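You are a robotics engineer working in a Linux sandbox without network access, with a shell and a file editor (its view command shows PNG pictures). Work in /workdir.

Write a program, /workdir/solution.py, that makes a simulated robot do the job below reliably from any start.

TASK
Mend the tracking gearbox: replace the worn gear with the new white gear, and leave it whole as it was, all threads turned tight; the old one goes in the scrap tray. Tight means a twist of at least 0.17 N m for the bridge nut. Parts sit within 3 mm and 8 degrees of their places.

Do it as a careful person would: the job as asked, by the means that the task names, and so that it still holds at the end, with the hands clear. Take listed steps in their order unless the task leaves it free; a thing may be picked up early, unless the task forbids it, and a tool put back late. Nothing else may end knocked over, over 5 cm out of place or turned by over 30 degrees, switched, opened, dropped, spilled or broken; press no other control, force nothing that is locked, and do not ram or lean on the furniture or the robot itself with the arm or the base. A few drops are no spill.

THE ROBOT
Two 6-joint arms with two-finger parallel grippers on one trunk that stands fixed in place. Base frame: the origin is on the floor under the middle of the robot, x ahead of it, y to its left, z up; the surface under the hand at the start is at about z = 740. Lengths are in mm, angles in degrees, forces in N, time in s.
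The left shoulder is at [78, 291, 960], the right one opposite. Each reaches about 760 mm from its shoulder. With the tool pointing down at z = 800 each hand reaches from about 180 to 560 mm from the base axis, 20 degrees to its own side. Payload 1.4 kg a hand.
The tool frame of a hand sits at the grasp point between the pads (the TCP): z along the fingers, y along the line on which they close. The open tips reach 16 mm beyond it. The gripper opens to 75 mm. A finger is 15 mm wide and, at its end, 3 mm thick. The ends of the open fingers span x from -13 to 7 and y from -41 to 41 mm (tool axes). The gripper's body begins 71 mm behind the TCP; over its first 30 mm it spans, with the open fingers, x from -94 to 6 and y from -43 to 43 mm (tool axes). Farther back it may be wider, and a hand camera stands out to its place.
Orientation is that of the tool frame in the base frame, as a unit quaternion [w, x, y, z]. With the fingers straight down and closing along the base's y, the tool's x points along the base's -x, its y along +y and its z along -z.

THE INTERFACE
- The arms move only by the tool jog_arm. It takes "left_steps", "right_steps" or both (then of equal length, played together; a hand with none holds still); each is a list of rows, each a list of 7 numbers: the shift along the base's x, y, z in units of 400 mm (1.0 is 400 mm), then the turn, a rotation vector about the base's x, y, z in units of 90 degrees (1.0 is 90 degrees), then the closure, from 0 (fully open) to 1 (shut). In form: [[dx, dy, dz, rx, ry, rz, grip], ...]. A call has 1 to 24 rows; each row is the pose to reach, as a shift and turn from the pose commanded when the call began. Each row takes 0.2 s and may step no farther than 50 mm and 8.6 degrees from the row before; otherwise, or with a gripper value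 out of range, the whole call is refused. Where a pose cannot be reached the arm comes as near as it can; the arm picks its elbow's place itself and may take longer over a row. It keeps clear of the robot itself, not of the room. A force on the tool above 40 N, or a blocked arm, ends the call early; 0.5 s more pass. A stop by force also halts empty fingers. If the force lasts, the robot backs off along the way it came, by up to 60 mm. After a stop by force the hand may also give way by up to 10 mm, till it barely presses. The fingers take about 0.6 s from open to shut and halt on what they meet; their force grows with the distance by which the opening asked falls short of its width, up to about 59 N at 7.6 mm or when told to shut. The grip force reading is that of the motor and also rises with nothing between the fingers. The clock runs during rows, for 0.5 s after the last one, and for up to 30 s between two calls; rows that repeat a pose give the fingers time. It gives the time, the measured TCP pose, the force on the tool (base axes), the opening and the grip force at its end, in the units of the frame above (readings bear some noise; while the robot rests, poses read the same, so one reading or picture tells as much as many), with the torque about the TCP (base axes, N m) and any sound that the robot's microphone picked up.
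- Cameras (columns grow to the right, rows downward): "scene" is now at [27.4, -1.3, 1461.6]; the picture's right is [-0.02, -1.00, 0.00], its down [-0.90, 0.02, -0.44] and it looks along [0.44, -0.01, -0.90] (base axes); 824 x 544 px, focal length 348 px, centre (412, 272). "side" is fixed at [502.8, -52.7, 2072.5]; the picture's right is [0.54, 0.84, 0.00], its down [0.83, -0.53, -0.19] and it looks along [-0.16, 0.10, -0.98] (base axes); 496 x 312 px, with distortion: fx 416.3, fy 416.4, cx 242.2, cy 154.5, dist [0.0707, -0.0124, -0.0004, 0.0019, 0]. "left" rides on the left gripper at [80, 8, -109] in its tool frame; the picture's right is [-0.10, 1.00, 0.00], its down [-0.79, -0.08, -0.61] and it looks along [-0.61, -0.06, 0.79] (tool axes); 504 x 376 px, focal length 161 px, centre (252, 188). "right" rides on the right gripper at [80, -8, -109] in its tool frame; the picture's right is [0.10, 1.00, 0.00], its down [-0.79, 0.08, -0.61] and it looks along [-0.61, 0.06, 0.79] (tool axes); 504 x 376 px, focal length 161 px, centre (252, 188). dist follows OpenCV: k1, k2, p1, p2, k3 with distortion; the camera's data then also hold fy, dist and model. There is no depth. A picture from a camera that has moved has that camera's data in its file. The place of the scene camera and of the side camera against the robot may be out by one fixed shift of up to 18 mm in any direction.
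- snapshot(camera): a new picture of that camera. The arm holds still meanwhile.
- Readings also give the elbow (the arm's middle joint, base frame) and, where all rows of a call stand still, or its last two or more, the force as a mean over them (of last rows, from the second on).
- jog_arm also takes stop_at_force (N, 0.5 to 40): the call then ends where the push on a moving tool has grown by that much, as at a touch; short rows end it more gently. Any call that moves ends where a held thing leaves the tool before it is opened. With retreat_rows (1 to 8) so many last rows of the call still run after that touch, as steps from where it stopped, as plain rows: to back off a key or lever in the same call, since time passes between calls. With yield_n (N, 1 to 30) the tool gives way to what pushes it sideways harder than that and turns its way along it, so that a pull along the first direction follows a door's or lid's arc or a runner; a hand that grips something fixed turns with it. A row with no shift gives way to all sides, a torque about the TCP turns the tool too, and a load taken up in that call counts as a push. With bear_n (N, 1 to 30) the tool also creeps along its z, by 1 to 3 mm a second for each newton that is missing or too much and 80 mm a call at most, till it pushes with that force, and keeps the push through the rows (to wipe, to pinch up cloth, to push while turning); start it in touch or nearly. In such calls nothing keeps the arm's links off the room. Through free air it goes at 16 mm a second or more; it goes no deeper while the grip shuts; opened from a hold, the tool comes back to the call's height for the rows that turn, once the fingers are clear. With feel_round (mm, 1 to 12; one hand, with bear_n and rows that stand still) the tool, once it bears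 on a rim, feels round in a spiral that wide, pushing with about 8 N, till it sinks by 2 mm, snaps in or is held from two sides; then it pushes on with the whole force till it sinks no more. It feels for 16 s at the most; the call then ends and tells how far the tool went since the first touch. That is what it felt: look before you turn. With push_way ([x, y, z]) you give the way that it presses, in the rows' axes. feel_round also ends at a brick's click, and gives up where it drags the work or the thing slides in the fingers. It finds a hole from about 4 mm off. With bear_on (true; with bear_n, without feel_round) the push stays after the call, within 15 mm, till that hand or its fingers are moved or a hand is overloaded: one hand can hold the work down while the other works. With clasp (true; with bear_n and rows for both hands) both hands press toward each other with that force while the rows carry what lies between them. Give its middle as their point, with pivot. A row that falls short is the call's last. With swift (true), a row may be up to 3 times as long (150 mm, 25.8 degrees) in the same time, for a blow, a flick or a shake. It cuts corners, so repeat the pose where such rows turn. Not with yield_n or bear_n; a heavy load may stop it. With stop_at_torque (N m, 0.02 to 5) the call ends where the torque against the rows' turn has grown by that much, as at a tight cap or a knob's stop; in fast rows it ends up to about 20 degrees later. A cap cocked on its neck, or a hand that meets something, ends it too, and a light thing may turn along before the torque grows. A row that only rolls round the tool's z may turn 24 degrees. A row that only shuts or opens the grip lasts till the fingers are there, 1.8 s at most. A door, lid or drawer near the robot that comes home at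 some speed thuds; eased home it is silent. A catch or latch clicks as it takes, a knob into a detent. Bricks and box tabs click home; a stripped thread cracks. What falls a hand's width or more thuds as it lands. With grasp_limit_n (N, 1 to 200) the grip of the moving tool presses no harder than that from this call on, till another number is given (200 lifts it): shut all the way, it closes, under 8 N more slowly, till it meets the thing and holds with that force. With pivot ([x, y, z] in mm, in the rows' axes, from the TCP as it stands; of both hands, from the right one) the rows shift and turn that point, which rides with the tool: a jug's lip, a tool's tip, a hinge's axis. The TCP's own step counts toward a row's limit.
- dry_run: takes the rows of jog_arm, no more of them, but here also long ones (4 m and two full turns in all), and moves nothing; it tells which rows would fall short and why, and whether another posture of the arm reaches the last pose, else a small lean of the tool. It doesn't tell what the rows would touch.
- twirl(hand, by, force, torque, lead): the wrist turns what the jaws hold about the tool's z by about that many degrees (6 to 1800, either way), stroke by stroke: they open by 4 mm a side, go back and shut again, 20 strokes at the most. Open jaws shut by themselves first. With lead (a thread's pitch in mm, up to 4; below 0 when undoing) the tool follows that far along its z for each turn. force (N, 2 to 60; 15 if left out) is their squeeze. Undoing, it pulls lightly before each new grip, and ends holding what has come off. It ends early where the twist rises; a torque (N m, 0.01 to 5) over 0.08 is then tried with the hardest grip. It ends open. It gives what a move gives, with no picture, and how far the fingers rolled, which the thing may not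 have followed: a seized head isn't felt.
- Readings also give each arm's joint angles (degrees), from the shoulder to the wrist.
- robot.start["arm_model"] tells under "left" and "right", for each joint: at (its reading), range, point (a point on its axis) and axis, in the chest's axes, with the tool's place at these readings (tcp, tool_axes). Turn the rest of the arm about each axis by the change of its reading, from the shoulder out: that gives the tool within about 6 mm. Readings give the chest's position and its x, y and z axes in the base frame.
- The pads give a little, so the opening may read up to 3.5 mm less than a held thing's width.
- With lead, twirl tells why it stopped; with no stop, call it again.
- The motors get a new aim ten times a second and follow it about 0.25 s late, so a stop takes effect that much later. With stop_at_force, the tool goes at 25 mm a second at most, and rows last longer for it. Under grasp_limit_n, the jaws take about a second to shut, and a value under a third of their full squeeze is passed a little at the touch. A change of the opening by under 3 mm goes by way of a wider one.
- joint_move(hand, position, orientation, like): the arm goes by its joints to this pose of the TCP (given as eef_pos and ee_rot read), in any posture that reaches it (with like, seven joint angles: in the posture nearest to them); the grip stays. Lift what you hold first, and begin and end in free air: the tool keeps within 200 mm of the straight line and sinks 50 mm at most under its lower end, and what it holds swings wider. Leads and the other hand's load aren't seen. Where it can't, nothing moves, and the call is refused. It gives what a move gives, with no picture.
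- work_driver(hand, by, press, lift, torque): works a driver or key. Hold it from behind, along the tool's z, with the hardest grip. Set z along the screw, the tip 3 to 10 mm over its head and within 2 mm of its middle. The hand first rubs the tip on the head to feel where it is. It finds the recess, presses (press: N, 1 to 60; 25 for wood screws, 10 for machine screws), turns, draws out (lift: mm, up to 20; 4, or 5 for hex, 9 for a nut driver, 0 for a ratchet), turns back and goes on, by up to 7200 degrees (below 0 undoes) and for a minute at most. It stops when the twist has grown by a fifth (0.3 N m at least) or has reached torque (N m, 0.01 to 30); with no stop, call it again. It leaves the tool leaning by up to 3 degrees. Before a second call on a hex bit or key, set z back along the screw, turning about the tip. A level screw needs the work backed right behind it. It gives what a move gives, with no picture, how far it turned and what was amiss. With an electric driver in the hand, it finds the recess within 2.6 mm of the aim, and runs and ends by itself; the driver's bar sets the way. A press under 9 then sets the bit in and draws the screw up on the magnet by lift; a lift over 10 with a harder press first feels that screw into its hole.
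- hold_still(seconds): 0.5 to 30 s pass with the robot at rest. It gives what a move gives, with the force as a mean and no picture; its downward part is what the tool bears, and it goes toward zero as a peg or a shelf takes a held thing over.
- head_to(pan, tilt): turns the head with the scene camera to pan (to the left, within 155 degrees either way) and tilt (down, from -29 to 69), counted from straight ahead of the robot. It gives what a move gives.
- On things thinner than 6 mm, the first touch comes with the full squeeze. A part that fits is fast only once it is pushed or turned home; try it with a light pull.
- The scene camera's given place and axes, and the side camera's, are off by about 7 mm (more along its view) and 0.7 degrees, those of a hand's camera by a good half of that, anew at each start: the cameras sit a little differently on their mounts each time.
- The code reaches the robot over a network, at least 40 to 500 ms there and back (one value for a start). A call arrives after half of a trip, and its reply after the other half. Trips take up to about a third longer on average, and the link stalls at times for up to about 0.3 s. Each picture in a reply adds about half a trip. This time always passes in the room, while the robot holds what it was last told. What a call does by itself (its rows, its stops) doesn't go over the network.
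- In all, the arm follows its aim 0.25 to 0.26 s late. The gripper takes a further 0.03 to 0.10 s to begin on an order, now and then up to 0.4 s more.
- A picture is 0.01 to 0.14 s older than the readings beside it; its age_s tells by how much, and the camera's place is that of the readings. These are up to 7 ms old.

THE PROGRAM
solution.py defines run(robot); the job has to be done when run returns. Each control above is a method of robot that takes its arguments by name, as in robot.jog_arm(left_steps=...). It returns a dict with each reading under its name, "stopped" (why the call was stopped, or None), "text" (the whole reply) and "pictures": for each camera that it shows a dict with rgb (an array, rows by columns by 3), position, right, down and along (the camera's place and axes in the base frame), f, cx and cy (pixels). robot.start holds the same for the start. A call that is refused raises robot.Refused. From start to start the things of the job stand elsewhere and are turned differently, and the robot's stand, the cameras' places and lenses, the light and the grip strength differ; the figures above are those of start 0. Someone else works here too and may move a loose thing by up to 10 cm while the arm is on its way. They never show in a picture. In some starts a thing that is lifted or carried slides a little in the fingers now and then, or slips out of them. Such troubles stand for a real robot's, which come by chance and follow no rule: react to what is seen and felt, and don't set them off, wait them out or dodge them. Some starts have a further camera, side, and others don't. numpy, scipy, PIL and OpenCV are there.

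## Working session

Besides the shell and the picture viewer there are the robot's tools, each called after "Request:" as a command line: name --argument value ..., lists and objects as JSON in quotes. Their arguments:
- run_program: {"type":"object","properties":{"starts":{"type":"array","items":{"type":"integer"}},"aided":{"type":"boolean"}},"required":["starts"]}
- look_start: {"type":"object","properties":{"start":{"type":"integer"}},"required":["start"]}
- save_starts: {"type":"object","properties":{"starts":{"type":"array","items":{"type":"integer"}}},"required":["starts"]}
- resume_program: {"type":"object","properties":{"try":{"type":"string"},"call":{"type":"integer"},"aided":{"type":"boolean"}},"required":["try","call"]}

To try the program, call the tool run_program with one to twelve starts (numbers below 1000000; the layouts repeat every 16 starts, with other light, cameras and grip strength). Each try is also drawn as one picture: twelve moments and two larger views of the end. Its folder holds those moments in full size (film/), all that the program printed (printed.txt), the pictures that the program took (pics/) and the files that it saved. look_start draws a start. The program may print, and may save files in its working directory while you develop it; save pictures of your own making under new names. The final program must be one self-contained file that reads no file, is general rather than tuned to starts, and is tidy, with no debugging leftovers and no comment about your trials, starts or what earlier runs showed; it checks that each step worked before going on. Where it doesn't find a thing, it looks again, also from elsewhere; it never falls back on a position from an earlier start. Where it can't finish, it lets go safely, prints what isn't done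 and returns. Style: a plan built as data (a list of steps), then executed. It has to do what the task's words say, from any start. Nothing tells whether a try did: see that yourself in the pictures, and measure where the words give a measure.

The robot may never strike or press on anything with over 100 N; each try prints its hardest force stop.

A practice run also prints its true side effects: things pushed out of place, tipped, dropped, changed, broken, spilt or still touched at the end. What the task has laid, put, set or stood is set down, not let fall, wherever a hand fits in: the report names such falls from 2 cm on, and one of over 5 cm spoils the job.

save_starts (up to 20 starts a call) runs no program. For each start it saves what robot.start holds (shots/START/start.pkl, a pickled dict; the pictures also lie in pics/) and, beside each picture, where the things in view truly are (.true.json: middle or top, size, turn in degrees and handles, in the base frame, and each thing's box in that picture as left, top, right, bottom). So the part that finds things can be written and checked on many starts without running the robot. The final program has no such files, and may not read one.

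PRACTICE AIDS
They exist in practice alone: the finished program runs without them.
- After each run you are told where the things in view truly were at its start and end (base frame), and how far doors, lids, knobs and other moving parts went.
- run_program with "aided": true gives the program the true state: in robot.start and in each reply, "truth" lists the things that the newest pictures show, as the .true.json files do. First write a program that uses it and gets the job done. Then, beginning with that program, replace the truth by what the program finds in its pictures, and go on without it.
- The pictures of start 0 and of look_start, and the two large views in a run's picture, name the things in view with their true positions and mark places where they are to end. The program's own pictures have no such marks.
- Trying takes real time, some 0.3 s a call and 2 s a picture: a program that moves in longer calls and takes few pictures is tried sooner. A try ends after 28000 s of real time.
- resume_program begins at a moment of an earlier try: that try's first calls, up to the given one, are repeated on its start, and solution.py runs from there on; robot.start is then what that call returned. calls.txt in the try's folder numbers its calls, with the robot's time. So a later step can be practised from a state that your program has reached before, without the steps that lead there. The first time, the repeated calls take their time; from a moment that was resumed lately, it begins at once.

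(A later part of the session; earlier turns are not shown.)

```bash
cd /workdir/dev; cat src/c_vision.py
```

```text
# ---------------------------------------------------------------- pictures

def shade(rgb):
    """Two colour ratios and a weak brightness term, all logarithmic, so shadows count for little."""
    log = np.log(np.asarray(rgb, np.float32) + 12)
    red, green, blue = log[..., 0], log[..., 1], log[..., 2]
    return np.stack([red - green, blue - green, 0.12 * red + 0.24 * green + 0.04 * blue], -1)


COLOUR_NAMES = list(COLOURS)
SHADES = shade([COLOURS[name] for name in COLOUR_NAMES])


def likeness(shades, colour):
    """From 0 to 1, how well each shade fits a named colour."""
    return np.exp(-8 * np.sum((shades - SHADES[COLOUR_NAMES.index(colour)]) ** 2, -1))


# frame: the fitted pose in the camera's frame; information: how firmly the edges
# fix it, about centre; matched: edge points that were found; share: their part of all.
Fit = namedtuple("Fit", "frame centre information matched share")


class View:
    """One picture. A body is a pair (pose in the camera's frame, solids)."""

    def __init__(self, picture):
        self.image = np.asarray(picture["rgb"], np.float32)
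        self.shades = shade(self.image)
        woody = (np.abs(self.shades[..., 0] - 0.25) < 0.22) & (self.shades[..., 1] < -0.15)
        if woody.mean() > 0.05:
            self.shades += np.float32([0.19, -0.34, 1.92]) - np.median(self.shades[woody], 0)
        self.focal = picture["f"]
        self.middle = np.array([picture["cx"], picture["cy"]]) - 0.5
        axes = np.array([picture["right"], picture["down"], picture["along"]], float).T
        self.given = pose(turn(turn_of(axes)), picture["position"])
        self.free = np.ones(self.image.shape[:2], np.float32)

    def project(self, points):
        return self.focal * points[..., :2] / np.maximum(points[..., 2:], 1.0) + self.middle

    def rays(self, pixels):
        return np.concatenate([(pixels - self.middle) / self.focal, np.ones(pixels.shape[:-1] + (1,))], -1)

    @staticmethod
    def sample(image, pixels, how=cv2.INTER_CUBIC):
        pixels = pixels.astype(np.float32)
        return cv2.remap(image, pixels[..., 0], pixels[..., 1], how, borderMode=cv2.BORDER_CONSTANT)

    def is_free(self, pixels):
        return self.sample(self.free, pixels[None], cv2.INTER_LINEAR)[0] > 0.99

    def hide(self, hulls, frame):
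        """Leaves out what lies behind these convex pieces."""
        hidden = np.zeros(self.free.shape, np.uint8)
        for hull in hulls:
            pixels = np.clip(self.project(apply(frame, hull)), -4000, 4000)
            cv2.fillConvexPoly(hidden, cv2.convexHull(np.round(pixels).astype(np.int32)), 1)
        self.free[cv2.dilate(hidden, np.ones((5, 5), np.uint8)) > 0] = 0

    def cast(self, bodies, pixels):
        """Depth and colour number of the nearest solid at each pixel; the ground is wood."""
        rays = self.rays(pixels)
        depth, colour = np.full(len(rays), np.inf), np.zeros(len(rays), int)
        for frame, solids in bodies:
            back = inverse(frame)
            local = rays @ back[:3, :3].T
            for solid in solids:
                met = ray_depth(solid, back[:3, 3], local)
                nearer = met < depth
                depth[nearer], colour[nearer] = met[nearer], COLOUR_NAMES.index(solid.colour)
        return depth, colour

    def from_above(self, camera, centre, span, cell):
        """The shades on a level square round the centre, what of it is in view, and its points."""
        steps = np.arange(-span, span + cell / 2, cell)
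        points = centre + np.stack(np.meshgrid(steps, steps, [0.0], indexing="ij"), -1)[:, :, 0]
        pixels = self.project(apply(inverse(camera), points))
        return self.sample(self.shades, pixels, cv2.INTER_LINEAR), self.sample(self.free, pixels, cv2.INTER_LINEAR), points

    def normals(self, frame, edges):
        """Where edge points fall in the picture, and the outward direction there."""
        points = edges[:, :3]
        pixels = self.project(apply(frame, points))
        along = self.project(apply(frame, points + 0.05 * edges[:, 3:6])) - pixels
        outward = self.project(apply(frame, points + 0.05 * edges[:, 6:9])) - pixels
        normal = np.c_[along[:, 1], -along[:, 0]] / (np.linalg.norm(along, axis=1)[:, None] + 1e-12)
        return pixels, normal * np.sign(np.sum(normal * outward, 1))[:, None]

    def measure(self, pixels, normal, contrast, reach):
        """Finds, along each normal, the edge with the expected contrast; gives places and weights."""
        steps = np.arange(-reach - 2, reach + 2.01, 0.25)
        lines = pixels[:, None] + steps[None, :, None] * normal[:, None]
        aside = np.c_[-normal[:, 1], normal[:, 0]][:, None]
        shades, colours = (sum(self.sample(image, lines + k * aside) for k in (-1, 0, 1)) / 3
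                           for image in (self.shades, self.image))
        steps, rows = steps[6:-6], np.arange(len(pixels))
        strength = np.einsum("ijk,ik->ij", shades[:, :-12] - shades[:, 12:],
                             contrast / np.sum(contrast ** 2, 1)[:, None])
        best = np.argmax(np.minimum(strength, 1) * (1 - 0.3 * (steps / reach) ** 2) + 0.2 * strength, 1)
        jump = colours[rows, best] - colours[rows, best + 12]
        slope = np.maximum(np.einsum("ijk,ik->ij", colours[:, 4:-8] - colours[:, 8:-4], jump), 0) ** 2
        offset = steps[best]
        for _ in range(4):
            weight = slope * np.exp(-0.5 * ((steps - offset[:, None]) / 1.2) ** 2) + 1e-9
            offset = (weight * steps).sum(1) / weight.sum(1)
        weight = np.clip((strength[rows, best] - 0.15) / 0.3, 0, 1) * (np.abs(offset) < reach)
        return pixels + offset[:, None] * normal, weight

    def visible_edges(self, frame, solids, others):
        """The body's edge points that should show, with their pixels, normals and contrasts."""
        eye = inverse(frame)[:3, 3]
        edges = np.vstack([outline(solid, eye) for solid in solids if solid.edges])
        pixels, normal = self.normals(frame, edges)
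        depth = apply(frame, edges[:, :3])[:, 2]
        size = np.array(self.free.shape[::-1])
        keep = (depth > 20) & np.all((pixels > 6) & (pixels < size - 7), 1) & self.is_free(pixels)
        points, pixels, normal, depth = edges[keep, :3], pixels[keep], normal[keep], depth[keep]
        probes = np.vstack([pixels + k * normal for k in (-1.3, -0.15, 0.15, 1.5)])
        met, colour = (a.reshape(4, -1) for a in self.cast([(frame, solids)] + list(others), probes))
        contrast = SHADES[colour[1]] - SHADES[colour[2]]
        keep = (np.all(met[1:3] > depth - 3, 0) & (colour[0] == colour[1]) & (colour[2] == colour[3])
                & (np.linalg.norm(contrast, axis=1) > 0.15))
        return points[keep], pixels[keep], normal[keep], contrast[keep]

    def solve(self, frame, guess, centre, doubt, points, found, normal, weight, scale):
        """The pose that brings the points onto their edges, held near the guess by its doubt (a covariance)."""
        stiffness = np.linalg.inv(doubt)
        for _ in range(5):
            seen = apply(frame, points)
            miss = np.sum(normal * (self.project(seen) - found), 1)
            slope = np.c_[normal, -np.sum(normal * seen[:, :2], 1) / seen[:, 2]] * self.focal / seen[:, 2:]
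            jacobian = np.c_[slope, np.cross(seen - centre, slope)]
            trust = weight / (1 + (miss / scale) ** 2)
            information = jacobian.T @ (jacobian * trust[:, None])
            motion = frame @ inverse(guess)
            strayed = np.r_[apply(motion, centre) - centre, turn_of(motion[:3, :3])]
            step = np.linalg.solve(information + stiffness, -jacobian.T @ (trust * miss) - stiffness @ strayed)
            frame = twist(step, centre) @ frame
        matched = int(np.sum((weight > 0.3) & (np.abs(miss) < 0.9)))
        return Fit(frame, centre, information, matched, matched / len(points))

    def fit(self, guess, solids, others, centre, doubt, reaches=(5, 3, 2.5), start=None):
        """Fits a body's edges to the picture."""
        fit = Fit(guess if start is None else start, centre, np.zeros((6, 6)), 0, 0.0)
        for reach in reaches:
            points, pixels, normal, contrast = self.visible_edges(fit.frame, solids, others)
            if len(points) < 8:
                return fit._replace(matched=0, share=0.0)
            found, weight = self.measure(pixels, normal, contrast, reach)
            fit = self.solve(fit.frame, guess, centre, doubt, points, found, normal,
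                             weight * self.is_free(found), 0.22 * reach)
        return fit

    def search(self, guess, solids, span=50, angles=(-6, -3, 0, 3, 6), scales=(0.93, 1, 1.07)):
        """A rough pose for a body that may lie up to span pixels from the guess, by its colours."""
        height, width = self.free.shape
        pixels = np.stack(np.meshgrid(np.arange(0, width, 2), np.arange(0, height, 2)), -1) + 0.5
        shape, pad = pixels.shape[:2], span // 2
        depth, colour = (a.reshape(shape) for a in self.cast([(guess, solids)], pixels.reshape(-1, 2)))
        rows, columns = np.nonzero(np.isfinite(depth))
        if len(rows) < 10:
            return guess
        near = cv2.dilate(np.isfinite(depth).astype(np.float32), np.ones((9, 9), np.uint8))
        shades, free = (cv2.resize(a, shape[::-1], interpolation=cv2.INTER_AREA) for a in (self.shades, self.free))
        maps = {c: np.pad((likeness(shades, COLOUR_NAMES[c]) - 0.3) * free, pad) for c in np.unique(colour[near > 0])}
        best, motion = -np.inf, None
        for angle in angles:
            for scale in scales:
                warp, score = cv2.getRotationMatrix2D((columns.mean(), rows.mean()), angle, scale), 0
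                for c, like in maps.items():
                    patch = cv2.warpAffine((colour == c) * near, warp, shape[::-1])
                    score = score + cv2.matchTemplate(like, patch, cv2.TM_CCORR) / np.sqrt(patch.sum() + 20) / scale
                _, top, _, place = cv2.minMaxLoc(score)
                if top > best:
                    best, motion = top, warp + np.c_[np.zeros((2, 2)), np.array(place) - pad]
        some = np.linspace(0, len(rows) - 1, 200).astype(int)
        rows, columns = rows[some], columns[some]
        points = self.rays(pixels[rows, columns]) * depth[rows, columns][:, None]
        target = 2 * np.c_[columns, rows, np.ones(len(rows))] @ motion.T + 0.5

        def misses(step):
            return np.r_[(self.project(apply(twist(step), points)) - target).ravel() / 30, step[:3] / 10, step[3:] / 0.06]
        return twist(least_squares(misses, np.zeros(6)).x) @ guess


def spread(mm, degrees):
    """A pose's covariance from its scatter in place and in turn (one number or three each)."""
    return np.diag(np.r_[np.broadcast_to(mm, 3), np.radians(np.broadcast_to(degrees, 3))] ** 2)


def turned(covariance, rotation):
    both = np.kron(np.eye(2), rotation)
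    return both @ covariance @ both.T


def find_mount(views, gaps, nominal):
    """Where the camera sits on its hand, from the fingers' edges in some of its pictures."""
    guess = inverse(nominal)
    edges = [finger_edges(gap) for gap in gaps]
    shifts = np.stack(np.meshgrid(*[np.arange(-12.0, 12.1)] * 3), -1).reshape(-1, 3)
    score = -3e-4 * len(views) * np.sum(shifts ** 2, 1)
    for view, edge in zip(views, edges):
        normal = view.normals(guess, edge)[1]
        pixels = view.project(apply(guess, edge[:, :3])[None] + shifts[:, None])
        light = cv2.GaussianBlur(view.shades[..., 2], (0, 0), 0.8)
        step = view.sample(light, pixels + 1.8 * normal) - view.sample(light, pixels - 1.8 * normal)
        score += np.clip(step / 0.3, -0.3, 1).mean(1)
    frame = shift(*shifts[score.argmax()]) @ guess
    for reach in (3, 2.5, 2.5):
        columns = []
        for view, edge in zip(views, edges):
            pixels, normal = view.normals(frame, edge)
            found, weight = view.measure(pixels, normal, np.tile([-0.1, 0.15, -0.35], (len(edge), 1)), reach)
            columns.append((edge[:, :3], found, normal, weight))
        fit = views[0].solve(frame, guess, np.zeros(3), spread(4, 0.25),
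                             *(np.concatenate(column) for column in zip(*columns)), 0.5)
        frame = fit.frame
    return inverse(frame), fit.share


def peaks(score, count, apart):
    """The cells of the highest peaks of a map, at least so many cells apart."""
    score, found = score.copy(), []
    for _ in range(count):
        _, top, _, (column, row) = cv2.minMaxLoc(score)
        found.append((top, (row, column)))
        cv2.circle(score, (column, row), int(apart), -1e9, -1)
    return found


def find_gearbox(view, solids, table):
    """The gearbox's pose from the scene camera, starting from its blue and orange gears; or None."""
    shades, free, points = view.from_above(view.given, np.array([420.0, 0, table + 60]), 420, 2)
    blue, orange = (cv2.blur(likeness(shades, colour) * free, (13, 13)) for colour in ("blue", "orange"))
    cool = ((shades[..., 1] > -0.12) & (shades[..., 0] < 0.12) & (shades[..., 2] < 2.0) & (free > 0.9))
    best = None
    for _, cell in peaks(blue * cv2.dilate(orange, np.ones((45, 45), np.uint8)), 3, 30):
        offsets = points[..., :2] - points[cell][:2]
        distance = np.linalg.norm(offsets, axis=-1)
        cloud = offsets[cool & (distance < 135)]
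        if len(cloud) < 100:
            continue
        along = np.linalg.eigh(np.cov(cloud.T))[1][:, 1]
        along *= -np.sign(np.sum((orange * (distance < 70))[..., None] * offsets, (0, 1)) @ along)
        guess = pose(turn(UP * np.arctan2(-along[0], along[1])), (*points[cell][:2], table + 9)) @ shift(y=-SHAFTS[1])
        guess = inverse(view.given) @ guess
        start = view.search(guess, solids, 30, (-12, -8, -4, 0, 4, 8, 12), (1,))
        fit = view.fit(guess, solids, [], guess[:3, 3], turned(spread(25, (0.7, 0.7, 15)), guess[:3, :3]),
                       (5, 4, 3, 2.5, 2), start)
        if fit.share > 0.55 and (best is None or fit.matched > best.matched):
            best = fit
    return best




def colour_peaks(view, camera, solids, centre, span, known, count=3):
    """Level poses near the centre where the picture has a thing's colour in its shape, best first."""
    main = solids[0]
    height = max(s.high for s in solids) / 2 if not main.round else main.high
    shades, free, points = view.from_above(camera, centre + height * UP, span, 2)
    pixels = view.project(apply(inverse(camera), points)).reshape(-1, 2)
    covered = view.cast([(inverse(camera) @ place, body) for place, body in known], pixels)[1] > 0
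    like = likeness(shades, main.colour) - likeness(shades, "wood")
    like = (like * free * ~covered.reshape(free.shape)).astype(np.float32)
    steps = 2.0 * np.arange(-int(main.b * 0.71) - 6, int(main.b * 0.71) + 7)
    x, y = np.meshgrid(steps, steps, indexing="ij")
    found = []
    for yaw in np.radians([0] if main.round else np.arange(-90, 90, 6) if main.a != main.b else np.arange(-45, 45, 9)):
        across, along = x * np.cos(yaw) + y * np.sin(yaw), y * np.cos(yaw) - x * np.sin(yaw)
        outside = np.hypot(x, y) - main.a if main.round else np.maximum(abs(across) - main.a, abs(along) - main.b)
        inner, ring = outside < 0, (outside > 3) & (outside < 10)
        score = cv2.filter2D(like, -1, inner / inner.sum() - 0.6 * ring / ring.sum(), borderType=cv2.BORDER_CONSTANT)
        found += [(top, yaw, points[cell] - height * UP) for top, cell in peaks(score, count, main.a)]
    best = []
    for top, yaw, place in sorted(found, key=lambda item: -item[0]):
        if top > 0.1 and all(np.linalg.norm(place - other[:3, 3]) > main.a for other in best):
            best.append(pose(turn(yaw * UP), place))
    return best[:count]
```

```bash
cd /workdir/dev; cat src/d_hand.py
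```

```text
# ---------------------------------------------------------------- arms

class Chain:
    """The kinematics of one arm, as its motors read them."""
    JOINTS = [0, 1, 3, 4, 5, 6]

    def __init__(self, start, side):
        model, chest = start["arm_model"][side], np.array(start["chest position"])
        self.zero = np.radians(model["at"])[self.JOINTS]
        self.low, self.high = np.radians(model["range"])[self.JOINTS].T
        self.points = np.array(model["point"])[self.JOINTS] + chest
        self.axes = np.array(model["axis"])[self.JOINTS]
        self.axes /= np.linalg.norm(self.axes, axis=1)[:, None]
        self.tool = pose(turn(turn_of(np.array(model["tool_axes"]).T)), np.array(model["tcp"]) + chest)

    def forward(self, joints):
        """The tool's pose, its Jacobian and a point on each joint's axis."""
        frame, points, axes = np.eye(4), [], []
        for point, axis, angle in zip(self.points, self.axes, joints - self.zero):
            points.append(frame[:3, :3] @ point + frame[:3, 3])
            axes.append(frame[:3, :3] @ axis)
            rotation = turn(axis * angle)
            frame = frame @ pose(rotation, point - rotation @ point)
        frame, points, axes = frame @ self.tool, np.array(points), np.array(axes)
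        return frame, np.vstack([np.cross(axes, frame[:3, 3] - points).T, axes.T]), points

    def backward(self, target, joints=None):
        """Joint angles that reach the target, or None; without a start, those with the elbow up."""
        if joints is None:
            wrist = apply(target, (-44, 0, -166)) - self.points[0]
            bearing = np.arctan2(wrist[1], wrist[0])
            roll = (heading(target) - bearing + np.pi) % (2 * np.pi) - np.pi
            joints = np.array([bearing * self.axes[0, 2], 0.6, 1.4, 0.9, np.pi / 2, -roll * self.axes[0, 2]])
        weights = np.repeat([1.0, 200.0], 3)
        for _ in range(25):
            frame, jacobian, _ = self.forward(joints)
            miss = weights * np.r_[target[:3, 3] - frame[:3, 3],
                                   cv2.Rodrigues(target[:3, :3] @ frame[:3, :3].T)[0].ravel()]
            if np.linalg.norm(miss) < 0.02:
                return joints
            jacobian = jacobian * weights[:, None]
            step = np.linalg.solve(jacobian.T @ jacobian + 4 * np.eye(6), jacobian.T @ miss)
            joints = np.clip(joints + step / max(1, np.abs(step).max() / 0.4), self.low, self.high)
        return None

    def room(self, joints):
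        """How far the joints are from their ends, and the elbow from stretching, in degrees."""
        return np.degrees(min((joints - self.low).min(), (self.high - joints).min(), joints[2] - np.radians(25)))


class Truing:
    """Learns from pictures how far the tool truly lies from where the motors read it.

    A Kalman filter over the weights of a linear model: joint offsets, sag, play,
    fixed shifts and turns, and a last term that holds only near the present pose.
    """
    LINKS = ((1.3, 1, 2), (1.0, 2, 3), (0.45, 3, 4), (1.1, 5, 6))  # kg, midway between two points

    def __init__(self, chain):
        self.chain = chain
        self.weights = np.zeros(self.terms(chain.zero, np.zeros(6))[1].shape[1])
        self.doubt = np.eye(len(self.weights))

    def terms(self, joints, play):
        frame, jacobian, points = self.chain.forward(joints)
        ends = np.vstack([points, frame[:3, 3]])
        load = np.zeros(6)
        for mass, first, second in self.LINKS:
            lever = (ends[first] + ends[second]) / 2 - points
            load[:first + 1] -= 0.00981 * mass * np.sum(jacobian[3:].T * np.cross(lever, UP), 1)[:first + 1]
        per_degree = np.radians(jacobian)
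        return frame, np.hstack([
            per_degree * 1.2,
            per_degree * load * (0, 0.05, 0.1, 0.5, 1.0, 0),
            per_degree * play * (0.15, 0.04, 0.04, 0.08, 0.1, 0.1),
            per_degree * np.sin(joints) * 0.4,
            per_degree * np.cos(joints) * 0.4,
            np.sqrt(spread(18, 2.5)),
            carry(frame[:3, 3] - (420, 0, 800))[:, 3:] * np.radians(0.6),
            np.kron(np.eye(2), frame[:3, :3]) @ np.sqrt(spread(1, 1)),
            np.sqrt(spread(0.4, 0.15))])

    def pose(self, joints, play):
        frame, terms = self.terms(joints, play)
        return moved(frame, terms @ self.weights)

    def covariance(self, joints, play):
        terms = self.terms(joints, play)[1]
        return terms @ self.doubt @ terms.T

    def wander(self, angle):
        """Forgets the local term as the joints move on."""
        keep = np.ones(len(self.weights))
        keep[-6:] = np.exp(-angle / np.radians(8))
        self.weights *= keep
        self.doubt = self.doubt * np.outer(keep, keep) + np.diag(1 - keep ** 2)

    def learn(self, joints, play, seen, noise):
        frame, terms = self.terms(joints, play)
        gain = self.doubt @ terms.T @ np.linalg.inv(terms @ self.doubt @ terms.T + noise)
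        self.weights += gain @ (difference(seen, frame) - terms @ self.weights)
        self.doubt -= gain @ terms @ self.doubt


class Hand:
    """One arm with its gripper and camera. Its poses are true ones, in the gearbox's world."""
    FRICTION = np.radians([0.17, 0.55, 0.45, 0.25, 0.28, 0.26])  # how far each joint trails its command
    OPEN = 75.0

    def __init__(self, robot, side):
        self.robot, self.side = robot, side
        self.sign = 1 if side == "left" else -1
        self.chain = Chain(robot.start, side)
        self.truing = Truing(self.chain)
        axes = np.array([[-0.0976 * self.sign, -0.7875, -0.6087], [0.9952, -0.0770 * self.sign, -0.0598 * self.sign],
                         [0, -0.6117, 0.7911]])
        self.mount = pose(turn(turn_of(axes)), (80, 8 * self.sign, -109.3))
        self.play = np.zeros(6)
        self.closure = 0.0
        self.landings = 0
        self.joints = self.chain.zero
        self.note(robot.start)
        self.command = self.chain.forward(self.joints)[0]

    def note(self, reply):
        """Takes in the readings; the position, being read more finely, refines the joint angles."""
        self.reply = reply
        joints = np.radians(reply[self.side + "_joint angles"])[Chain.JOINTS]
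        frame, jacobian, _ = self.chain.forward(joints)
        reach = jacobian[:3]
        miss = np.array(reply[self.side + "_eef_pos"]) - frame[:3, 3]
        joints = joints + reach.T @ np.linalg.solve(reach @ reach.T + 1e4 * np.eye(3), miss)
        self.truing.wander(np.abs(joints - self.joints).max())
        self.joints = joints
        self.gap = reply[self.side + "_finger_gap"]

    @property
    def tool(self):
        return self.truing.pose(self.joints, self.play)

    @property
    def camera(self):
        return self.tool @ self.mount

    def joints_for(self, target, start=None):
        """The readings at which the tool truly has the target's pose, or None."""
        joints, error = start, difference(self.tool, self.chain.forward(self.joints)[0])
        for _ in range(2):
            joints = self.chain.backward(moved(target, -error), joints)
            if joints is None:
                return None
            play = np.where(np.abs(joints - self.joints) > np.radians(0.2), np.sign(joints - self.joints), self.play)
            error = self.truing.terms(joints, play)[1] @ self.truing.weights
        return self.chain.backward(moved(target, -error), joints)

    def send(self, rows, **options):
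        """Plays rows of (commanded pose, closure); tells whether all of them ran."""
        longest = np.array([45, np.radians(8.4)]) * (3 if options.get("swift") else 1)
        steps, last = [], self.command
        for frame, closure in rows:
            way = difference(frame, last)
            count = int(np.max(np.linalg.norm(way.reshape(2, 3), axis=1) / longest)) + 1
            steps += [(moved(last, way * k / count), closure) for k in range(1, count + 1)]
            last = frame
        for k in range(0, len(steps), 24):
            batch = steps[k:k + 24]
            rows = [[*(difference(frame, self.command) / np.repeat([400, np.pi / 2], 3)), closure]
                    for frame, closure in batch]
            reply = self.robot.jog_arm(**{self.side + "_steps": rows}, **options)
            self.note(reply)
            self.command, self.closure = batch[-1]
            if reply["stopped"] or "out of reach" in reply["text"]:
                self.command, self.landings = self.chain.forward(self.joints)[0], 0
                return False
        return True

    def follow(self, path, touching=False, **options):
        """Takes the joints along a path, leading each by its friction. A number in it sets the fingers' gap.

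        Unless the hand is touching something, where it lands corrects what is known of its command.
        """
        anchor, lead, frame, closure, rows = self.joints, np.zeros(6), self.command, self.closure, []
        for item in path:
            if np.isscalar(item):
                closure = 1 - item / self.OPEN
            else:
                goal, moving = item, np.abs(item - anchor) > np.radians(0.06)
                lead, anchor = np.where(moving, np.sign(item - anchor), lead), np.where(moving, item, anchor)
                frame = self.chain.forward(np.clip(item + lead * self.FRICTION,
                                                   self.chain.low + 0.01, self.chain.high - 0.01))[0]
            rows.append((frame, closure))
        self.play = np.where(lead != 0, lead, self.play)
        done = self.send(rows, **options)
        if done and not touching and lead.any():
            self.landings += 1
            miss = difference(self.chain.forward(self.joints)[0], self.chain.forward(goal)[0])
            self.command = moved(self.command, miss * max(1 / (self.landings + 0.2), 0.25))
        return done

    def line(self, target, step=30.0, start=None):
        """A joint path on which the tool goes straight to the target, step mm a row."""
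        joints = self.joints if start is None else start
        goal = self.joints_for(target, joints)
        if goal is None:
            raise Trouble(f"the {self.side} hand cannot reach that far")
        here = self.chain.forward(joints)[0]
        way = difference(self.chain.forward(goal)[0], here)
        count = int(max(np.linalg.norm(way[:3]) / step, np.linalg.norm(way[3:]) / np.radians(7))) + 1
        path = []
        for k in range(1, count + 1):
            joints = self.chain.backward(moved(here, way * k / count), joints)
            if joints is None:
                raise Trouble(f"the {self.side} hand cannot go straight there")
            path.append(joints)
        return path

    def sweep(self, start, goal):
        """A path that is straight in the joints, and so always within reach."""
        count = 1
        while True:
            path = [start + (goal - start) * k / count for k in range(count + 1)]
            frames = [self.chain.forward(joints)[0] for joints in path]
            steps = np.array([difference(b, a) for a, b in zip(frames, frames[1:])])
            over = max(np.linalg.norm(steps[:, :3], axis=1).max() / 36,
                       np.linalg.norm(steps[:, 3:], axis=1).max() / np.radians(7.4))
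            if over <= 1:
                return path[1:]
            count = int(count * over) + 1

    def glide(self, target, step=30.0, **options):
        return self.follow(self.line(target, step), **options)

    def travel(self, target, height):
        """Goes up to the height, over and down to the target."""
        above = shift(z=max(0, height - target[2, 3])) @ target
        goal = self.joints_for(above)
        if goal is None:
            raise Trouble(f"the {self.side} hand cannot reach that far")
        rise = height - self.tool[2, 3]
        path = self.line(shift(z=rise) @ self.tool) if rise > 3 else []
        path += self.sweep(path[-1] if path else self.joints, goal)
        if above[2, 3] > target[2, 3]:
            path += self.line(target, 20, goal)
        if not self.follow(path):
            raise Trouble(f"the {self.side} hand was stopped on its way: {self.reply['stopped']}")

    def fingers(self, gap, force=200):
        """Opens or shuts the fingers while the arm keeps its command."""
        self.follow([float(gap)], grasp_limit_n=force)

    def orbit(self, start, centre, angles, rises):
        """A joint path on which the start pose is turned round an upright axis (degrees) and raised."""
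        path = [self.joints]
        for angle, rise in zip(angles, np.broadcast_to(rises, len(angles))):
            path.append(self.joints_for(twist(np.r_[0, 0, rise, np.radians(angle) * UP], centre) @ start, path[-1]))
            if path[-1] is None:
                raise Trouble(f"the {self.side} hand cannot turn that far")
        return path[1:]

    def room_at(self, target):
        """How freely the arm takes this pose, in degrees to its nearest limit."""
        error = difference(self.tool, self.chain.forward(self.joints)[0])
        joints = self.chain.backward(moved(target, -error))
        return -1 if joints is None else self.chain.room(joints)

    def bearing(self, point):
        """The direction from the shoulder to a point, in degrees."""
        return np.degrees(np.arctan2(*(point - self.chain.points[0])[1::-1]))

    def picture(self):
        view = View(self.robot.snapshot(camera=self.side)["pictures"][self.side])
        view.hide(hand_hulls(self.gap), inverse(self.mount))
        return view
```

```bash
cd /workdir/dev; cat src/e_bench.py src/f_grips.py
```

```text
# ---------------------------------------------------------------- knowing what is where

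class Bench:
    """What is known of the things on the board, and the looking that keeps it true."""

    def __init__(self, robot):
        self.robot = robot
        self.hands = [Hand(robot, side) for side in ("left", "right")]
        self.table = 740.0
        self.gearbox = None
        self.places = {}      # poses of the things that no hand holds
        self.seated = {"left nut", "right nut", "plate", "orange gear", "blue gear", "worn gear"}
        self.held = None      # name of the part in the working hand
        self.hold = None      # its pose in that hand's tool frame
        self.taken = None     # the same when it was gripped
        self.hand = None      # the working hand, which alone is out over the board
        self.trued = set()

    def seat(self, name):
        return self.gearbox @ shift(*KINDS[name].seat)

    def assembly(self, without=()):
        """The chassis with the parts that sit on it; only those that cannot shift lend their edges."""
        solids = CHASSIS + RESTS
        for name in sorted(self.seated - set(without)):
            part = offset_solids(KINDS[name].solids, KINDS[name].seat)
            solids = solids + [s._replace(edges=None) if "gear" in name else s for s in part]
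        return solids

    def loose(self, without=()):
        return [(place, KINDS[name].solids) for name, place in self.places.items()
                if name not in self.seated and name not in without]

    def obstacles(self, without=()):
        return [(self.gearbox, self.assembly(without))] + self.loose(without)

    def inside_board(self, points):
        """How far inside the board's rim the outermost of the points lies."""
        local = apply(inverse(self.gearbox), np.atleast_2d(points))[:, :2]
        return min((local - (BOARD_X[0], BOARD_Y[0])).min(), ((BOARD_X[1], BOARD_Y[1]) - local).min())

    @property
    def safe_height(self):
        return self.gearbox[2, 3] + STUD_TOP + 50

    # ---- hand pictures

    def look(self):
        """Takes a hand picture; trues the arm on the gearbox and checks the held part in it."""
        view = self.hand.picture()
        if self.held:
            self.check_hold(view)
        self.true_up(view)
        return view

    def true_up(self, view, wide=False):
        """Fits the gearbox to the view, which tells where the working hand truly is."""
        hand = self.hand
        camera = hand.camera
        back = inverse(camera)
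        others = [(back @ place, solids) for place, solids in self.loose()]
        if self.held:
            others.append((inverse(hand.mount) @ self.hold, KINDS[self.held].solids))
        guess, solids, centre = back @ self.gearbox, self.assembly(), inverse(hand.mount)[:3, 3]
        doubt = turned(4 * hand.truing.covariance(hand.joints, hand.play) + spread(1.5, 0.5), back[:3, :3])
        start = view.search(guess, solids) if wide else None
        fit = view.fit(guess, solids, others, centre, doubt, (8, 6, 4, 3, 2.5) if wide else (5, 3, 2.5), start)
        if fit.matched < 60 or fit.share < 0.5:
            return False
        seen = self.gearbox @ inverse(fit.frame) @ inverse(hand.mount)
        noise = np.linalg.inv(fit.information / 1.2 ** 2 + np.linalg.inv(spread(100, 30)))
        hand.truing.learn(hand.joints, hand.play, seen, turned(noise, camera[:3, :3]) + spread(0.1, 0.05))
        return True

    def fit_part(self, view, camera, name, guess, doubt, reaches=(5, 3, 2.5)):
        """Fits a part near a guessed pose, whose doubt is given in the world's axes; gives pose and fit."""
        back = inverse(camera)
        others = [(back @ place, solids) for place, solids in self.obstacles([name])]
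        if self.held not in (None, name):
            others.append((back @ self.hand.tool @ self.hold, KINDS[self.held].solids))
        frame = back @ guess
        fit = view.fit(frame, KINDS[name].solids, others, frame[:3, 3], turned(doubt, back[:3, :3]), reaches)
        return camera @ fit.frame, fit

    def check_hold(self, view):
        """Measures how the held part sits between the fingers."""
        hand = self.hand
        doubt = turned(spread((1.5, 0.25, 0.5), (0.3, 1.5, 0.4)), hand.tool[:3, :3])
        place, fit = self.fit_part(view, hand.camera, self.held, hand.tool @ self.taken, doubt)
        if fit.matched >= 12 and fit.share > 0.5:
            self.hold = inverse(hand.tool) @ place

    def refind(self, view, camera, name):
        """Looks for a loose thing where it was, else round about; tells whether it was found."""
        old = self.places.get(name)
        if old is not None and self.confirm(view, camera, name, old):
            return True
        centre, span = (apply(self.gearbox, (30, 0, 0)), 380) if old is None else (old[:3, 3].copy(), 170)
        centre[2] = self.gearbox[2, 3]
        for guess in colour_peaks(view, camera, KINDS[name].solids, centre, span, self.obstacles([name])):
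            if self.inside_board(guess[:3, 3]) > -130 and self.confirm(view, camera, name, guess):
                return True
        return False

    def confirm(self, view, camera, name, guess):
        """Takes a loose thing's pose from the view if the thing shows near the guess."""
        solids = KINDS[name].solids
        inside = self.inside_board(guess[:3, 3])
        rim = -solids[0].b < inside < 8
        guess = guess.copy() if rim else level(guess)
        if not rim:
            guess[2, 3] = self.gearbox[2, 3] - (BOARD_THICKNESS if inside < 0 else 0)
        doubt = spread((6, 6, 3), (12, 12, 8)) if rim else spread((6, 6, 0.7), (0.4, 0.4, 8))
        place, fit = self.fit_part(view, camera, name, guess, doubt, (7, 5, 3, 2.5))
        found = fit.matched >= 12 and fit.share > 0.6
        if found:
            self.places[name] = place
        return found

    # ---- the scene camera

    def rest(self, hand):
        """Brings a hand back beside the board."""
        height = self.safe_height if self.gearbox is not None else hand.tool[2, 3]
        hand.travel(pose(pointing_down(0, 10), (240, 305 * hand.sign, self.table + 240)), height)
        if self.hand is hand:
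            self.hand = None

    def survey(self):
        """With both hands out of the way, finds the gearbox, the tray and the new gear."""
        for hand in self.hands:
            self.rest(hand)
        view = View(self.robot.snapshot(camera="scene")["pictures"]["scene"])
        fit = find_gearbox(view, self.assembly(), self.table)
        if fit is None:
            raise Trouble("the gearbox was not found")
        self.gearbox = level(view.given @ fit.frame)
        for name in self.seated:
            self.places[name] = self.seat(name)
        for name in ("tray", "white gear"):
            if not self.refind(view, self.gearbox @ inverse(fit.frame), name):
                raise Trouble(f"the {name} was not found")

    def call_up(self, hand):
        """Makes this the working hand; the first time, it learns its camera and its arm."""
        if self.hand not in (None, hand):
            self.rest(self.hand)
        self.hand = hand
        if hand.side in self.trued:
            return
        seen = 0
        for along, ahead, yaw, lean in ((50, -10, -10, 12), (40, -30, -55, 25), (80, -20, 25, 20)):
            target = pose(pointing_down(yaw * hand.sign, lean), apply(self.gearbox, (ahead, along * hand.sign, 150)))
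            while hand.room_at(target) < 10:
                target[:2, 3] += 0.04 * (hand.chain.points[0, :2] - target[:2, 3])
            hand.travel(target, target[2, 3])
            view = hand.picture()
            if not seen:
                hand.mount = find_mount([view], [hand.gap], hand.mount)[0]
            seen += self.true_up(view, wide=True)
        if seen < 2:
            raise Trouble(f"the {hand.side} hand's camera did not find the gearbox")
        self.trued.add(hand.side)


# ---------------------------------------------------------------- choosing grips and spots

LEANS = (10, 18, 26, 34, 42)
SLACK = 14.0  # how much wider than a part the fingers open round it

# cost: how awkward it is; yaws: the tool's yaw at each place of the part (degrees).
Grip = namedtuple("Grip", "cost hand lean yaws")


def grip_pose(place, kind, yaw, lean):
    """The tool's pose for holding a part that stands at the place; yaw and lean in degrees."""
    rotation = place[:3, :3] @ level(place)[:3, :3].T @ pointing_down(yaw, lean)
    tips = apply(place, (0, 0, kind.tips + 5 * np.sin(np.radians(lean))))
    return pose(rotation, tips - rotation @ (1 - lean / 12, 0, TIP))


class Planner(Bench):
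    """Chooses hands, grips and spots on the board by reach and by clearance."""

    def awkwardness(self, hand, name, place, yaw, lean):
        """The cost of holding a part so; infinite where the arm or the room forbids it."""
        target = grip_pose(place, KINDS[name], yaw, lean)
        room = hand.room_at(target)
        if room > 6:
            room = min(room, hand.room_at(shift(z=self.safe_height - target[2, 3]) @ target) + 3)
        if room <= 6:
            return np.inf
        points = apply(target, hand_points(KINDS[name].width + SLACK))
        gap = clearance(points, self.obstacles([name]) + [(self.gearbox, BEHIND_BOARD)])
        if gap < 2 or points[-45:, 2].min() < self.gearbox[2, 3] + 8:
            return np.inf
        reach = np.linalg.norm((place[:3, 3] - hand.chain.points[0])[:2])
        return max(0, 22 - room) + 3 * max(0, 7 - gap) + 0.02 * reach

    def best_yaw(self, hand, name, place, lean):
        """The least cost of holding a round part at this lean, and the yaw that gives it."""
        bearing, best = hand.bearing(place[:3, 3]), (np.inf, None)
        reach = np.linalg.norm((place[:3, 3] - hand.chain.points[0])[:2])
        for aside in (0, 20, -20, 45, -45, 70, -70, 95, -95):
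            if 0.02 * reach + 0.06 * abs(aside) < best[0]:
                cost = self.awkwardness(hand, name, place, bearing + aside, lean) + 0.06 * abs(aside)
                best = min(best, (cost, bearing + aside), key=lambda item: item[0])
        return best

    def choose_grip(self, name, places, hands=None, leans=LEANS):
        """The best grip that serves at all of the part's places, or None."""
        best = None
        for lean in leans:
            for hand in hands or self.hands:
                extra = 0.5 * lean + 3 * (hand is not self.hand)
                if best and extra + 0.02 * 250 * len(places) > best.cost:
                    continue
                if KINDS[name].solids[0].round:
                    options = [[self.best_yaw(hand, name, place, lean) for place in places]]
                else:
                    options = [[(self.awkwardness(hand, name, place, yaw, lean), yaw) for place in places
                                for yaw in [np.degrees(heading(place)) + side]] for side in (-90, 90)]
                for option in options:
                    cost = extra + sum(cost for cost, _ in option)
                    if cost < (best.cost if best else np.inf):
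                        best = Grip(cost, hand, lean, [yaw for _, yaw in option])
        return best

    def choose_swing(self, name):
        """The grip that turns a nut through the longest stroke; its yaws are the stroke's ends."""
        seat, options = self.seat(name), []
        for hand in self.hands:
            bearing = hand.bearing(seat[:3, 3])
            for lean in (8, 16, 24, 32):
                def fits(aside):
                    return hand.room_at(shift(z=25) @ grip_pose(seat, KINDS[name], bearing + aside, lean)) > 9
                reaches = [next((aside - 10 for aside in range(0, 101, 10) if not fits(way * aside)), 100)
                           for way in (-1, 1)]
                cost = 2 * lean - sum(reaches) + 0.1 * np.linalg.norm((seat[:3, 3] - hand.chain.points[0])[:2])
                if sum(reaches) >= 40:
                    options.append(Grip(cost, hand, lean, [bearing - reaches[0], bearing + reaches[1]]))
        if not options:
            raise Trouble(f"no hand can turn the {name}")
        return min(options, key=lambda grip: grip.cost)

    def free_spots(self, name, taken=()):
        """Places on the board where the part would lie clear of everything."""
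        solids = KINDS[name].solids
        shape, others, spots = footprint(solids, 14), self.obstacles([name]) + list(taken), []
        shape = np.vstack([shape * (1, 1, 0) + height * UP for height in (5, 26)])
        for yaw in (0,) if solids[0].round else (0, -90, 90):
            for x in np.arange(BOARD_X[0] + 25, 100, 12):
                for y in np.arange(-280, 281, 20):
                    spot = self.gearbox @ pose(turn(np.radians(yaw) * UP), (x, y, 0))
                    points = apply(spot, shape)
                    if self.inside_board(points) > 6 and clearance(points, others) > 16:
                        spots.append(spot)
        return spots

    def choose_spot(self, name, source, hands=None, leans=LEANS, taken=()):
        """A free spot for the part, and the grip that serves both there and at its source."""
        spots, best = self.free_spots(name, taken), (np.inf, None, None)
        grips = [self.choose_grip(name, [source], [hand], [lean]) for hand in hands or self.hands for lean in leans]
        for grip in sorted(filter(None, grips), key=lambda grip: grip.cost):
            reaches = [np.linalg.norm((spot[:3, 3] - grip.hand.chain.points[0])[:2]) for spot in spots]
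            detours = [0.03 * np.linalg.norm(difference(spot, source) * (1, 1, 0, 0, 0, 60))
                       + 0.06 * abs(np.clip(reach, 280, 400) - reach) for spot, reach in zip(spots, reaches)]
            for k in np.argsort(detours)[:25]:
                if 2 * grip.cost + detours[k] + 7 < best[0]:
                    both = self.choose_grip(name, [source, spots[k]], [grip.hand], [grip.lean])
                    if both and grip.cost + both.cost + detours[k] < best[0]:
                        best = (grip.cost + both.cost + detours[k], spots[k], both)
        if best[1] is None:
            raise Trouble(f"there is no room on the board for the {name}")
        return best[1:]
```

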